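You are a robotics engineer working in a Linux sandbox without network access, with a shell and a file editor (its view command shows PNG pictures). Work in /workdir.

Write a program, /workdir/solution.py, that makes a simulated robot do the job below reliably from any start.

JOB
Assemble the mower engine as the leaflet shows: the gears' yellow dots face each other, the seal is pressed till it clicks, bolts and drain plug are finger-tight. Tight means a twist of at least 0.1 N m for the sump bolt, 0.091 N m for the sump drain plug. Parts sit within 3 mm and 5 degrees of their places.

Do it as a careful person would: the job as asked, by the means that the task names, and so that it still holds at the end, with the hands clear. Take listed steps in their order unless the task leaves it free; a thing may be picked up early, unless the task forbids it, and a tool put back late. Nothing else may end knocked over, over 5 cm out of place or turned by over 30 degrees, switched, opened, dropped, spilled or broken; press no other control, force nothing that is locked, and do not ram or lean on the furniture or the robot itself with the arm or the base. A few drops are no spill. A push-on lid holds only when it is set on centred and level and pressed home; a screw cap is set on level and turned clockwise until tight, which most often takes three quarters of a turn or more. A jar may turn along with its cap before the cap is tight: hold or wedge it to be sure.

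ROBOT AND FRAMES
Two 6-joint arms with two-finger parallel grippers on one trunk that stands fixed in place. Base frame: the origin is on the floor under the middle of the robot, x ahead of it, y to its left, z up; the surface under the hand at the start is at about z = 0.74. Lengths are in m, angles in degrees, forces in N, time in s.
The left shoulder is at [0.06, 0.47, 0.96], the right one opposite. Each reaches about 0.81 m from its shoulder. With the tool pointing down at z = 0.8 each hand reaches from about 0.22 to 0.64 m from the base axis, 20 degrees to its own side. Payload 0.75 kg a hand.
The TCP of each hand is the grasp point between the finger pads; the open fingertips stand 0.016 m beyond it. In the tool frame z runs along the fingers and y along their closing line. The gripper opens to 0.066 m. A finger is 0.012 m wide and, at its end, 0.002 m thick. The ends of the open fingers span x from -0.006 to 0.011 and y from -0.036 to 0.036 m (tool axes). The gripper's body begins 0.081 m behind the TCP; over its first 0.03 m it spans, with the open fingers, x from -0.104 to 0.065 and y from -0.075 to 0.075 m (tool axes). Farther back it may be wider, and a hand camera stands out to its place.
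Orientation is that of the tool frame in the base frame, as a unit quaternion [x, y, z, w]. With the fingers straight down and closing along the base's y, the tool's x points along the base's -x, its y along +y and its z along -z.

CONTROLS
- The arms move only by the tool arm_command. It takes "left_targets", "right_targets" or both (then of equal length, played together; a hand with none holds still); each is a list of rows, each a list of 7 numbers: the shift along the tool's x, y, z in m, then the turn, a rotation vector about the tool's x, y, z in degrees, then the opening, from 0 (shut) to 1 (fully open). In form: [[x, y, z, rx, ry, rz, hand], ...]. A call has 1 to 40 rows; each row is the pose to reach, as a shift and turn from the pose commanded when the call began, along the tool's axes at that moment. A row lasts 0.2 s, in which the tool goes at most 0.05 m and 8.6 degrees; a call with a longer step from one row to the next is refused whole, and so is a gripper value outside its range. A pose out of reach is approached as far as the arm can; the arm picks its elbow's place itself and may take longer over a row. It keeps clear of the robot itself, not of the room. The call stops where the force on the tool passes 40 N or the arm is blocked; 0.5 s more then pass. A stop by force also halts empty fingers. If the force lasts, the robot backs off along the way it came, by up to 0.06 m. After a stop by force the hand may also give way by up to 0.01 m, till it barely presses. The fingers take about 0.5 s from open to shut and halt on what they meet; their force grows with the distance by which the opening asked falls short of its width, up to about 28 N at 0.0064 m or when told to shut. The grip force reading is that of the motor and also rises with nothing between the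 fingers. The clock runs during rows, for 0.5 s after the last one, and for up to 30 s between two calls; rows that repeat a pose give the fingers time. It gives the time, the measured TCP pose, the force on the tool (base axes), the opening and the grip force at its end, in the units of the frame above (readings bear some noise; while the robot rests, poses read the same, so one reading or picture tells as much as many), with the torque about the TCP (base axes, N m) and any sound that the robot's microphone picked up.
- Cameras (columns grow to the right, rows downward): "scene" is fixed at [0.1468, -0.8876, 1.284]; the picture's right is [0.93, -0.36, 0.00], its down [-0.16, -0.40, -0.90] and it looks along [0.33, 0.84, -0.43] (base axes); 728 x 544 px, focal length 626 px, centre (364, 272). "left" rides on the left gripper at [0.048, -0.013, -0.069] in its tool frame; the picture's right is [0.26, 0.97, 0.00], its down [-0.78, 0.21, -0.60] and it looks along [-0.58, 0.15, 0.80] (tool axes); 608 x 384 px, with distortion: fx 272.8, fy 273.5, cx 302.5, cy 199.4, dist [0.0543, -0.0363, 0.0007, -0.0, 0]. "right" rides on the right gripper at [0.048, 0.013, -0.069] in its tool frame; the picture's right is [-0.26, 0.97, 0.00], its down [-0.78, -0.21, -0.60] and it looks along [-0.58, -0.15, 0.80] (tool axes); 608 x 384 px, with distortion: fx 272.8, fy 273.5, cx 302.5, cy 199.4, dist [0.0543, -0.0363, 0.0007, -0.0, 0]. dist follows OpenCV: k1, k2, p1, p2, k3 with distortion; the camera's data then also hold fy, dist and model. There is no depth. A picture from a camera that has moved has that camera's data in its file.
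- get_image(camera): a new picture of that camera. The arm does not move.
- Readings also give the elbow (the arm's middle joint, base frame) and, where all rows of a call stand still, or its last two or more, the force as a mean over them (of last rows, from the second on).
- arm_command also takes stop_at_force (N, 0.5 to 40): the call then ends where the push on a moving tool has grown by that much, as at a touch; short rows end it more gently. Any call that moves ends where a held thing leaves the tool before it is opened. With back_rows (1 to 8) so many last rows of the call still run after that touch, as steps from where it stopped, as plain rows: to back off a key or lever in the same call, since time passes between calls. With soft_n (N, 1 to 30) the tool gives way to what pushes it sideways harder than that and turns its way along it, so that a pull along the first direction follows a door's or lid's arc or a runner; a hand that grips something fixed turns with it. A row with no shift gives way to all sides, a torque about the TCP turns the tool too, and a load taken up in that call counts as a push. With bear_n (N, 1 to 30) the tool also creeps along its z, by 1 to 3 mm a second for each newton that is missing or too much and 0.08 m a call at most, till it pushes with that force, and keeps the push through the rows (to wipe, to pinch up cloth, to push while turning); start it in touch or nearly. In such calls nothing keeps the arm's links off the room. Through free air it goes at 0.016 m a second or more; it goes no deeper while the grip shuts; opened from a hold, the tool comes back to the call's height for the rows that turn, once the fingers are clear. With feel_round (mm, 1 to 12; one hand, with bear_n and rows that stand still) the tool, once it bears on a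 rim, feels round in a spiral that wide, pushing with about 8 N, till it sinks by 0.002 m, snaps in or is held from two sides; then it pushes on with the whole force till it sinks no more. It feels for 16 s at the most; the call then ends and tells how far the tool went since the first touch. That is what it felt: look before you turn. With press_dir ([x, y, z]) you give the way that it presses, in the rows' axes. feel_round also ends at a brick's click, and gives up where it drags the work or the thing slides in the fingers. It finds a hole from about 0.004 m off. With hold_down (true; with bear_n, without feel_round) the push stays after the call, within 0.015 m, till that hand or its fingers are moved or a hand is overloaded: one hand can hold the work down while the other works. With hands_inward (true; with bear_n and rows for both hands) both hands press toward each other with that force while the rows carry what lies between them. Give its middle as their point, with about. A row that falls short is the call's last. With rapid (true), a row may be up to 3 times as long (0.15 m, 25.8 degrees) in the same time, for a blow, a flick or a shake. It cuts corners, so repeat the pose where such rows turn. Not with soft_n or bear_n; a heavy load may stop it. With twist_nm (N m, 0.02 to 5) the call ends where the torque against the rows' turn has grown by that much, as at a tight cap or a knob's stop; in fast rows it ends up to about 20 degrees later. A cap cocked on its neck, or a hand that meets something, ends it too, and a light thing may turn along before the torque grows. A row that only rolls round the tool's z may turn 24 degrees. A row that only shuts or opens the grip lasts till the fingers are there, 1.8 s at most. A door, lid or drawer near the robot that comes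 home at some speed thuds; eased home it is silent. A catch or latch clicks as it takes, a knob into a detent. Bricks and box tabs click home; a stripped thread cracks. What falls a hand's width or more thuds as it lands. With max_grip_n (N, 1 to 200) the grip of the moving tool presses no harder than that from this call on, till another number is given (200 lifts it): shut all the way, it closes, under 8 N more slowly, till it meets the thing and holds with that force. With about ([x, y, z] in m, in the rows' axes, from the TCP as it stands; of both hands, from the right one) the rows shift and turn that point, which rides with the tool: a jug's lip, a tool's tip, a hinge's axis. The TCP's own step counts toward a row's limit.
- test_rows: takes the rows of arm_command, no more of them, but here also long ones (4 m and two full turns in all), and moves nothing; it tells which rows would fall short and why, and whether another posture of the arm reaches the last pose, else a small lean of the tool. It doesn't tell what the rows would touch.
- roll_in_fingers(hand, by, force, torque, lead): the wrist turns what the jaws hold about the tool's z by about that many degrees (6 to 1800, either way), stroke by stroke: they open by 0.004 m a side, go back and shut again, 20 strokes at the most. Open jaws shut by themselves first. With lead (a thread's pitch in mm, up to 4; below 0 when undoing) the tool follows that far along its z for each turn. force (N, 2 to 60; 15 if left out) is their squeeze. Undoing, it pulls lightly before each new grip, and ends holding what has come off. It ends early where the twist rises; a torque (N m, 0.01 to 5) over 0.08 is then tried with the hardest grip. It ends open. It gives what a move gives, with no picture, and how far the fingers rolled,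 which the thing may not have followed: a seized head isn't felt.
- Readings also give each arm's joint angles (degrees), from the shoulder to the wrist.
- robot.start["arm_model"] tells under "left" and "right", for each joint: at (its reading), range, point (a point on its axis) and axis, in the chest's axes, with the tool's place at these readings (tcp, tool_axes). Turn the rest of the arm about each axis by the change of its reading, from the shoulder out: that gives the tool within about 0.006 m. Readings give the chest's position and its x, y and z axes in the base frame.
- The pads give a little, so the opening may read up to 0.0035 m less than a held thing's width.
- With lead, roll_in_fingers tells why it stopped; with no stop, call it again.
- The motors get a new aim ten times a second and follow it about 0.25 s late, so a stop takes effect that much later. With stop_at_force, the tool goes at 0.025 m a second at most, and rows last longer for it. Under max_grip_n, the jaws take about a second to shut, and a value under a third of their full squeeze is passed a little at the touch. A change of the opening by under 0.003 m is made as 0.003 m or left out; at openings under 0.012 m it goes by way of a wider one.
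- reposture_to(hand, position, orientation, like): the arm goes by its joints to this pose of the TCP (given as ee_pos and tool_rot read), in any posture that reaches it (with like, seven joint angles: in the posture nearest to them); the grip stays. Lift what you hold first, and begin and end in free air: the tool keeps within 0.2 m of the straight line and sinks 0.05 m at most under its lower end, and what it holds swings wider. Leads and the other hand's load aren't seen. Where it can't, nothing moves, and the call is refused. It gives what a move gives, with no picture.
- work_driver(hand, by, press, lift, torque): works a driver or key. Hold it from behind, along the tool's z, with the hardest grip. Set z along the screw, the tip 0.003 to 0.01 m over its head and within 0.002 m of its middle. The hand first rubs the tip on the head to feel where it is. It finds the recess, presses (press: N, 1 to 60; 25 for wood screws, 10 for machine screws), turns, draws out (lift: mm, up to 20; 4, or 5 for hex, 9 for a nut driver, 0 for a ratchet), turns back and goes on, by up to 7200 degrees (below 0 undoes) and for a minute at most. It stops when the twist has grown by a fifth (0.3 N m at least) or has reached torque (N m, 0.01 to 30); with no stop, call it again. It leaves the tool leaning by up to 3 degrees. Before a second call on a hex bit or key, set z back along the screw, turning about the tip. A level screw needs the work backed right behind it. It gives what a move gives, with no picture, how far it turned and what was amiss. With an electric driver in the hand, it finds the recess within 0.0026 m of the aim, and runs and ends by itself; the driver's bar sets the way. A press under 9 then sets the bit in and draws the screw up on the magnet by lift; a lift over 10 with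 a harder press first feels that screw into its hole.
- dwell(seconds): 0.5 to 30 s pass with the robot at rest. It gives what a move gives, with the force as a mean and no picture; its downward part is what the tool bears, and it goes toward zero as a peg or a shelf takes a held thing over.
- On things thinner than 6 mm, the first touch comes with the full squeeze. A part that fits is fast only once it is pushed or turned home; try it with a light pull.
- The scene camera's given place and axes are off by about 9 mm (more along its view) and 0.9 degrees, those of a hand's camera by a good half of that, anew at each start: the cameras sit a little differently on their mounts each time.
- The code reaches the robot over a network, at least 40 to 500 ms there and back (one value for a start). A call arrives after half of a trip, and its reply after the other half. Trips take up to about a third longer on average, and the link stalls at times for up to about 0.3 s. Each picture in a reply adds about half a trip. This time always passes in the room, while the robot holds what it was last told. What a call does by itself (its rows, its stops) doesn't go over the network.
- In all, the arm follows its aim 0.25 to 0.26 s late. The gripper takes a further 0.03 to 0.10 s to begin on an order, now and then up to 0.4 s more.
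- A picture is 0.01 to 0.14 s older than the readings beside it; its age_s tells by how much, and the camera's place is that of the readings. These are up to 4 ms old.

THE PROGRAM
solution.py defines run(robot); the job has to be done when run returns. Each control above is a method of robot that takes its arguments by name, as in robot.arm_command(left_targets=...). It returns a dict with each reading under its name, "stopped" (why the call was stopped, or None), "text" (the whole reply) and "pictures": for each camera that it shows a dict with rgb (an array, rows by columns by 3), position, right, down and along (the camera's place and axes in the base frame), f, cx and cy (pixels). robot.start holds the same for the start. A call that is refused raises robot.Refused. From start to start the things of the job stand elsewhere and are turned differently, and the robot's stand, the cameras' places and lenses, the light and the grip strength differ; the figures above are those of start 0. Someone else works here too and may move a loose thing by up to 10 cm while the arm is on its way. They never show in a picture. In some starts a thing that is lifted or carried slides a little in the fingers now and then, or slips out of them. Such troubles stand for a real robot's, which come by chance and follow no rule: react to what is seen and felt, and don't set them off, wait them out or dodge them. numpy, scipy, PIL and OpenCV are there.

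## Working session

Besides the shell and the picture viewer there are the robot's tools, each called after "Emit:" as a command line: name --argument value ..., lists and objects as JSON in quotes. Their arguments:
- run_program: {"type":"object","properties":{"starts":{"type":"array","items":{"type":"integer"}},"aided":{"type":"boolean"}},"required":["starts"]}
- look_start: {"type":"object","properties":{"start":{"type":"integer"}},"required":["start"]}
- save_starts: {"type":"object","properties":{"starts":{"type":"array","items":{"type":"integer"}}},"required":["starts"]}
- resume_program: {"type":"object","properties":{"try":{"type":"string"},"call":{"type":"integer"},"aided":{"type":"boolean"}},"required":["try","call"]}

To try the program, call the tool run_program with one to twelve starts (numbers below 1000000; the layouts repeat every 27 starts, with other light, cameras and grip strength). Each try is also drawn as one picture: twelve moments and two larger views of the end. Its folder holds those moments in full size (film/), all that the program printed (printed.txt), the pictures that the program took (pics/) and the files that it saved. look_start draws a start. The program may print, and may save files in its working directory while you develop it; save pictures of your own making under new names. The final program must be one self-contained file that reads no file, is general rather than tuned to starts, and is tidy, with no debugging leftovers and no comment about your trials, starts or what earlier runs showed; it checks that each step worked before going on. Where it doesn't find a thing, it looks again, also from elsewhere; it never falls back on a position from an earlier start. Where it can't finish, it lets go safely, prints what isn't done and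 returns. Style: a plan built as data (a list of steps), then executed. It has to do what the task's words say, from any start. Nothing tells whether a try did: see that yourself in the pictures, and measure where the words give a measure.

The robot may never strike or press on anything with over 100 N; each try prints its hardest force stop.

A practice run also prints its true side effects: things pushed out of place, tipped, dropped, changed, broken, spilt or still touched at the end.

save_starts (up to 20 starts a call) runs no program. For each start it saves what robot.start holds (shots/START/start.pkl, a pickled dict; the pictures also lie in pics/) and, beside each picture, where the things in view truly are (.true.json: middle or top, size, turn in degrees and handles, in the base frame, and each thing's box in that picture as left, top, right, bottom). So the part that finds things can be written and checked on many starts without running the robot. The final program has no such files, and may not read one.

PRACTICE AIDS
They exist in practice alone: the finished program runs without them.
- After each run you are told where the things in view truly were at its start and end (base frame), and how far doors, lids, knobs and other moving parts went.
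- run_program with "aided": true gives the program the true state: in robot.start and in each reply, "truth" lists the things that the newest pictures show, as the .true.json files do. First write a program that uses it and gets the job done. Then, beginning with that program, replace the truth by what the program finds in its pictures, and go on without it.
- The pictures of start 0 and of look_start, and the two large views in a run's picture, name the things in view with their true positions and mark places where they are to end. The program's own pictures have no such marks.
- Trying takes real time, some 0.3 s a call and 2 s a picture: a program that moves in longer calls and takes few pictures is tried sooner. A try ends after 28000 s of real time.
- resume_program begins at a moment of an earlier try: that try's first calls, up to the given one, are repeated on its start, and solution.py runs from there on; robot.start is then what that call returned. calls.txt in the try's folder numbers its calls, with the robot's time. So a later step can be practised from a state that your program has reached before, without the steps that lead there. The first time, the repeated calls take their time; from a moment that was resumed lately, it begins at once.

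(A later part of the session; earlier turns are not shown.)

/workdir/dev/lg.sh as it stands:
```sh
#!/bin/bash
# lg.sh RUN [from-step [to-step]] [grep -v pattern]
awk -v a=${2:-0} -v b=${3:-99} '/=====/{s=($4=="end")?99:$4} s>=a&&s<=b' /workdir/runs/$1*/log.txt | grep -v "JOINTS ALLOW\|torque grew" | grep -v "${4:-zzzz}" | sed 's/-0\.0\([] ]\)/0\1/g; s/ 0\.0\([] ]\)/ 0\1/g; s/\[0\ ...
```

View /workdir/v/a.png

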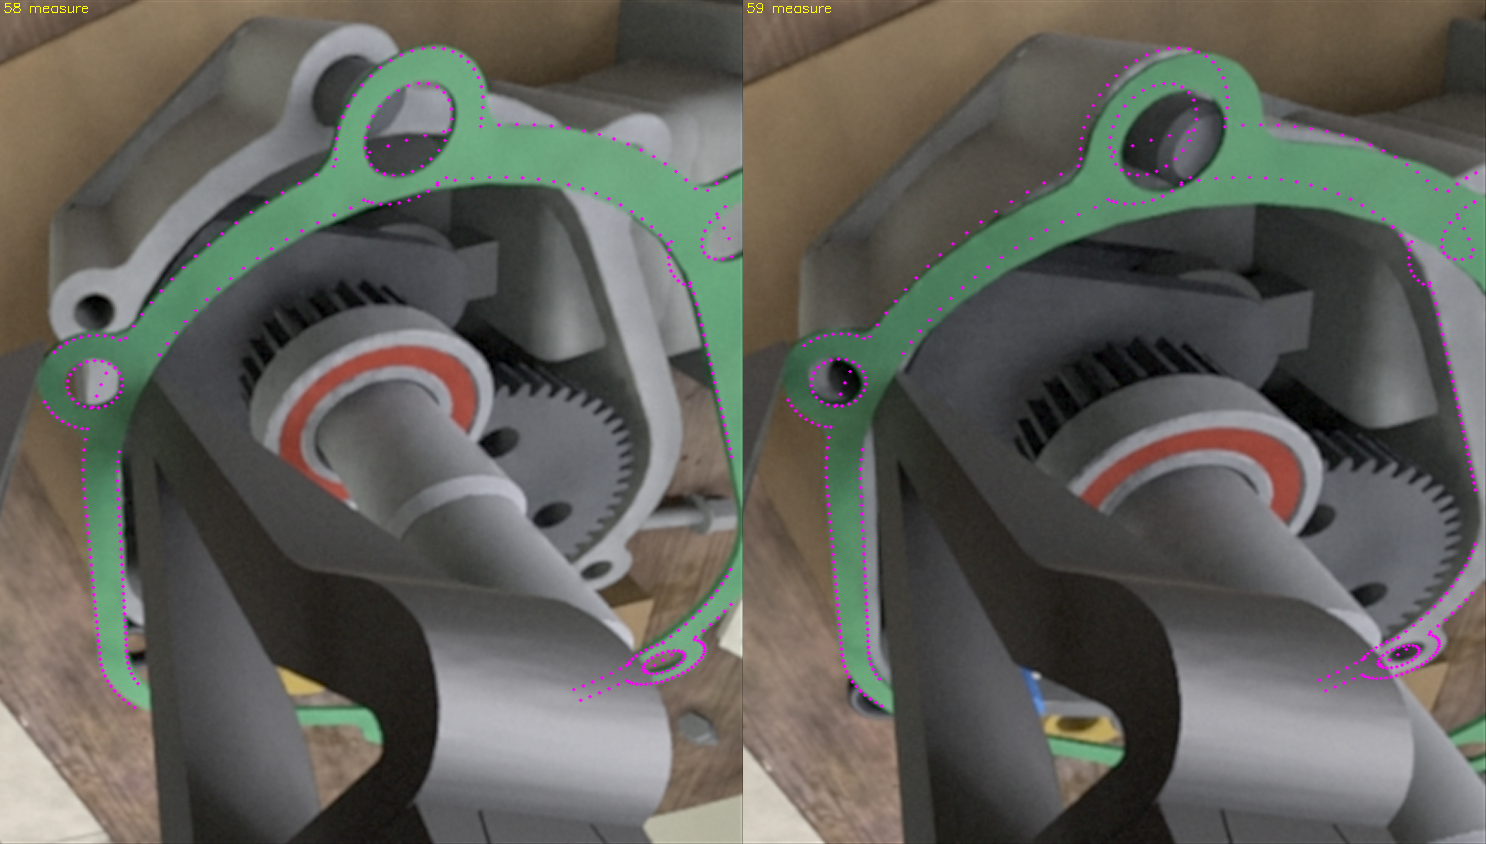

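```bash
cd /workdir/runs; f(){ awk -v a=$2 -v b=$3 '/^--- /{n=$2; nm=substr($3,1,3)} n>=a&&n<=b&&/^left_gripper_width/{w=$2} n>=a&&n<=b&&/^left_finger_force/{printf "%d%s:%.1f/%s ", n,(nm=="arm"?"":nm),w*1000,$2} n>=a&&n<=b&&/^stopped|left the tool/{printf "STOP "}' $1/texts.txt; echo; echo; }; f 041_start3 475 526; f 041_start6 466 507; f 041_start4 298 330; f 040_start3 482 500
```

```text
475:17.7/3.9 476:18.0/4.2 478:18.0/3.8 480:18.0/3.8 481:18.0/3.9 482:18.0/4.0 484:17.7/4.4 485:17.7/4.8 486:17.7/4.4 487:17.7/4.5 488:17.7/4.3 489:17.7/4.3 490:17.7/4.4 491:17.7/4.2 493:17.7/4.0 494:17.7/4.6 495:17.7/4.1 496:17.7/4.8 497:17.7/3.9 498:17.7/4.1 499:17.7/4.4 500:17.7/4.2 501:17.7/3.8 502:17.7/3.7 503:18.3/4.8 STOP 505rep:18.6/6.4 506:18.6/6.1 507:18.0/3.4 508:18.0/3.9 509:18.0/4.0 510:18.0/3.9 511:18.0/3.5 512:18.0/4.4 513:18.0/4.0 514:18.0/3.3 515:18.0/4.1 516:18.0/4.1 517:18.0/4.1 518:18.0/3.7 519:18.0/4.1 520:18.0/3.7 521:18.0/3.7 523:18.0/3.7 524:18.0/3.7 525:23.8/0.0 526:23.8/0.1 

466:17.8/4.7 467:17.8/5.1 469:17.8/4.3 471:17.8/4.5 472:17.8/4.5 473:17.8/4.1 474:17.8/4.7 475:17.8/4.0 476:17.8/4.3 477:17.8/4.6 478:17.8/3.7 479:17.8/3.6 480:17.6/3.5 482:16.6/0.0 STOP 483rep:16.6/0.1 484:16.6/0.0 485:16.6/0.1 486:16.6/0.0 487:16.6/0.3 489:16.6/0.1 490:16.6/0.1 491:16.6/0.0 492:16.6/0.1 493:16.6/0.0 494:16.6/0.0 495:16.6/0.1 496:16.6/0.0 497:16.6/0.1 498:16.6/0.1 499:16.6/0.1 501:16.6/0.1 502:16.6/0.1 503:16.6/0.1 505:16.6/0.0 506:23.5/0.0 507:23.5/0.0 

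298:17.9/3.4 299:17.9/3.3 301:17.9/3.0 303:17.9/3.5 304:18.2/2.7 305:17.9/3.0 306:17.9/3.2 307:17.9/3.2 308:17.9/2.9 309:17.9/3.1 310:17.9/3.2 311:17.7/2.9 313:17.7/3.0 314:17.7/2.1 315:17.7/2.4 316:17.7/2.7 317:17.7/2.7 318:17.7/2.4 319:17.7/2.5 321:17.7/2.4 322:17.7/2.5 323:17.7/2.6 324:17.7/2.2 325:17.7/3.2 326:17.7/2.9 328:17.7/2.7 329:23.7/0.1 330:23.9/0.0 

482:33.6/0.1 483:33.6/0.1 485:18.0/3.6 486:18.0/3.9 488:18.0/4.6 490:18.0/3.8 491:18.0/4.0 492:18.0/3.5 493:18.0/4.4 494:18.0/3.6 496:16.8/0.7 STOP 498:16.8/0.3 499:23.8/0.0 500:23.8/0.0 
```

```bash
cd /workdir; W=150 dev/lg.sh 041_start1 7 7 'File\|^ *\^\|~~\|raise\|try' | head -24; echo; W=110 dev/lg.sh 041_start3 12 12 'File\|^ *\^\|~~\|raise\|try\|recog' | head -48
```

```text
368 ===== 7 dowel real 623 cpu 19
368 pick dowel right 2.91 H(12,0,0) 20.00
372 recognise dowel [0.4 0.6 0 0 0.0 0] 0.79 #67
381 at grip [0 -0.1 0.7 -0.2 0.7 0.1]
382 recognise dowel [0 -0.2 0.1 0 0.0 0] 0.91 #68
383 shut 8.60 29.90 [-1.3 0 0 0 -0.8 -0.1]
385 slid? 0.46 1.00 [3.1 0 -2.7 0 0.4 0]
385 measure dowel [3.1 0 -2.7 0 0.4 0] 1.00 8.60 #69
388 measure dowel [-0.1 0 0.2 0 -0.3 0] 1.25 8.60 #70
389 RIGHT HAND OUT OF REACH, APPROACHED AS FAR AS THE ARM CAN row 3 (row 3: the arm would meet the robot's body; short by 0.005 m and 1.0 degrees)
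391 RIGHT HAND OUT OF REACH, APPROACHED AS FAR AS THE ARM CAN row 1 (row 1: the arm would meet the robot's body; short by 0.008 m and 0 degrees)
391 TROUBLE the right arm is held up
392 measure dowel [-0.1 0 0.2 0 0 0.0] 1.24 8.60 #71
395 measure dowel [-0.1 0 0.2 0 0 0.0] 1.25 8.60 #72
396 RIGHT HAND OUT OF REACH, APPROACHED AS FAR AS THE ARM CAN row 3 (row 3: the arm would meet the robot's body; short by 0.004 m and 0 degrees)
398 RIGHT HAND OUT OF REACH, APPROACHED AS FAR AS THE ARM CAN row 1 (row 1: the arm would meet the robot's body; short by 0.008 m and 0 degrees)
398 TROUBLE the right arm is held up
399 measure dowel [-0.1 0 0.2 0 0 0.0] 1.24 8.60 #73
402 measure dowel [-0.1 0 0.2 0 0.1 0] 1.26 8.60 #74
403 RIGHT HAND OUT OF REACH, APPROACHED AS FAR AS THE ARM CAN row 3 (row 3: the arm would meet the robot's body; short by 0.006 m and 0 degrees)
405 RIGHT HAND OUT OF REACH, APPROACHED AS FAR AS THE ARM CAN row 1 (row 1: the arm would meet the robot's body; short by 0.011 m and 1.0 degrees)
405 TROUBLE the right arm is held up
406 measure dowel [-0.1 0 0.2 0 -0.1 0] 1.28 8.60 #75
409 measure dowel [0 0 0.1 0 -0.1 0] 1.25 8.60 #76

899 ===== 12 bolt real 2054 cpu 44
899 pick bolt right 7.96 H(39.7,0,0) 34.08
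906 at grip [0.4 0.8 -0.2 -0.3 -0.6 -0.4]
908 shut 11.90 33.00 [-0.5 0 0.4 4.6 0.1 3.9]
910 measure bolt [0 0.7 -0.8 -0.7 1.0 0] 1.17 11.90 #109
912 slid? 0.76 0.93 [-5.4 -0.6 8.9 0.8 -7.1 0.3]
912 measure bolt [-5.4 -0.6 8.9 0.8 -7.1 0.3] 0.93 11.90 #110
914 measure bolt [0.1 -0.2 -0.1 0.1 0.2 0.1] 0.94 11.90 #111
919 over mouth [-0.6 0.1 -2.7 -0.3 0.1 0.2]
920 dipped -0.38 [-0.6 -0.2 0 -0.4 0 0.2] [1.0 1.2 5.4]
921 measure bolt [0 -0.1 -0.1 0 0 0.1] 0.95 11.90 #112
933 over mouth [-0.3 -0.3 -2.5 -0.5 0.1 0]
934 dipped -0.59 [-0.5 -0.3 0 -0.7 -0.2 0.2] [-5.9 -5.1 6.0]
935 measure bolt [0 -0.1 0 -0.1 -0.1 0.1] 0.98 11.90 #113
946 over mouth [-0.4 0.3 -2.6 -0.1 0.6 -1.1]
947 dipped -0.65 [-1.2 1.1 0 -0.1 0.4 -0.8] [-6.4 -6.8 6.0]
948 measure bolt [0.1 -0.1 -0.1 -0.1 0.2 0] 0.96 11.90 #114
953 over mouth [-0.4 -0.4 -2.1 -0.3 0.1 -0.4]
954 dipped -0.31 [-1.3 -0.5 0 -0.2 -0.2 -0.1] [-2.4 -3.2 5.3]
955 measure bolt [0.6 0 -0.5 -0.1 0.8 0] 0.99 11.90 #115
960 over mouth [-0.5 -0.4 -2.2 0.1 0.1 -1.1]
961 dipped -0.51 [-0.2 0.2 0 0.1 0 -1.0] [-2.1 -2.2 3.9]
962 measure bolt [0.2 0 -0.4 0 0.4 -0.1] 0.98 11.90 #116
970 over mouth [-0.5 0 -3.3 -0.4 0.1 0.1]
971 dipped -0.19 [-2.1 0.5 0 -0.5 -0.1 0.4] [-0.7 -0.9 5.9]
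972 measure bolt [0 -0.1 0 0.0 -0.2 -0.1] 0.99 11.90 #117
976 over mouth [-0.8 -0.4 -3.6 -0.6 -0.1 0.3]
977 dipped -0.35 [-1.9 -2.0 0 -0.7 -0.2 0.6] [-0.9 -2.4 5.5]
978 measure bolt [0 0 -0.1 -0.1 -0.1 -0.1] 0.98 11.90 #118
985 over mouth [0.1 -0.1 -2.9 -0.6 0.1 0.1]
986 dipped -0.45 [1.0 0.9 0 -0.7 -0.4 0.4] [-6.4 -7.3 6.0]
987 measure bolt [-0.1 0 0.0 0 0 -0.1] 0.99 11.90 #119
987 TROUBLE the bolt does not go in
988 measure bolt [0 0 0 0 0.1 0] 0.97 11.90 #120
989 RIGHT HAND OUT OF REACH, APPROACHED AS FAR AS THE ARM CAN row 24 (row 24: the arm would meet the robot's b
989 TROUBLE the right arm was stopped on its way
990 measure bolt [1.5 -0.3 -1.4 0.5 2.2 0.2] 1.22 11.90 #121
992 RIGHT HAND OUT OF REACH, APPROACHED AS FAR AS THE ARM CAN row 1 (row 1: the arm would meet the robot's bod
992 TROUBLE the right arm was stopped on its way
993 measure bolt [1.5 0.1 -1.1 0.1 2.7 0.1] 1.25 11.90 #122
995 RIGHT HAND OUT OF REACH, APPROACHED AS FAR AS THE ARM CAN row 1 (row 1: the arm would meet the robot's bod
995 TROUBLE the right arm was stopped on its way
996 measure bolt [0.2 0 -0.2 0.3 0.5 0.2] 1.24 11.90 #123
998 RIGHT HAND OUT OF REACH, APPROACHED AS FAR AS THE ARM CAN row 1 (row 1: the arm would meet the robot's bod
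998 TROUBLE the right arm was stopped on its way
998 FAIL Traceback (most recent call last):
lib.Trouble: the bolt could not be fitted
```

```bash
cd /workdir; wc -l dev/src/*.py
```

```text
   206 dev/src/a_base.py
   191 dev/src/b_camera.py
   275 dev/src/c_arm.py
    16 dev/src/d_survey.py
   257 dev/src/e_shapes.py
   180 dev/src/f_fit.py
   274 dev/src/g_find.py
   149 dev/src/h_room.py
   100 dev/src/i_plan.py
   528 dev/src/j_shop.py
  2176 total
```

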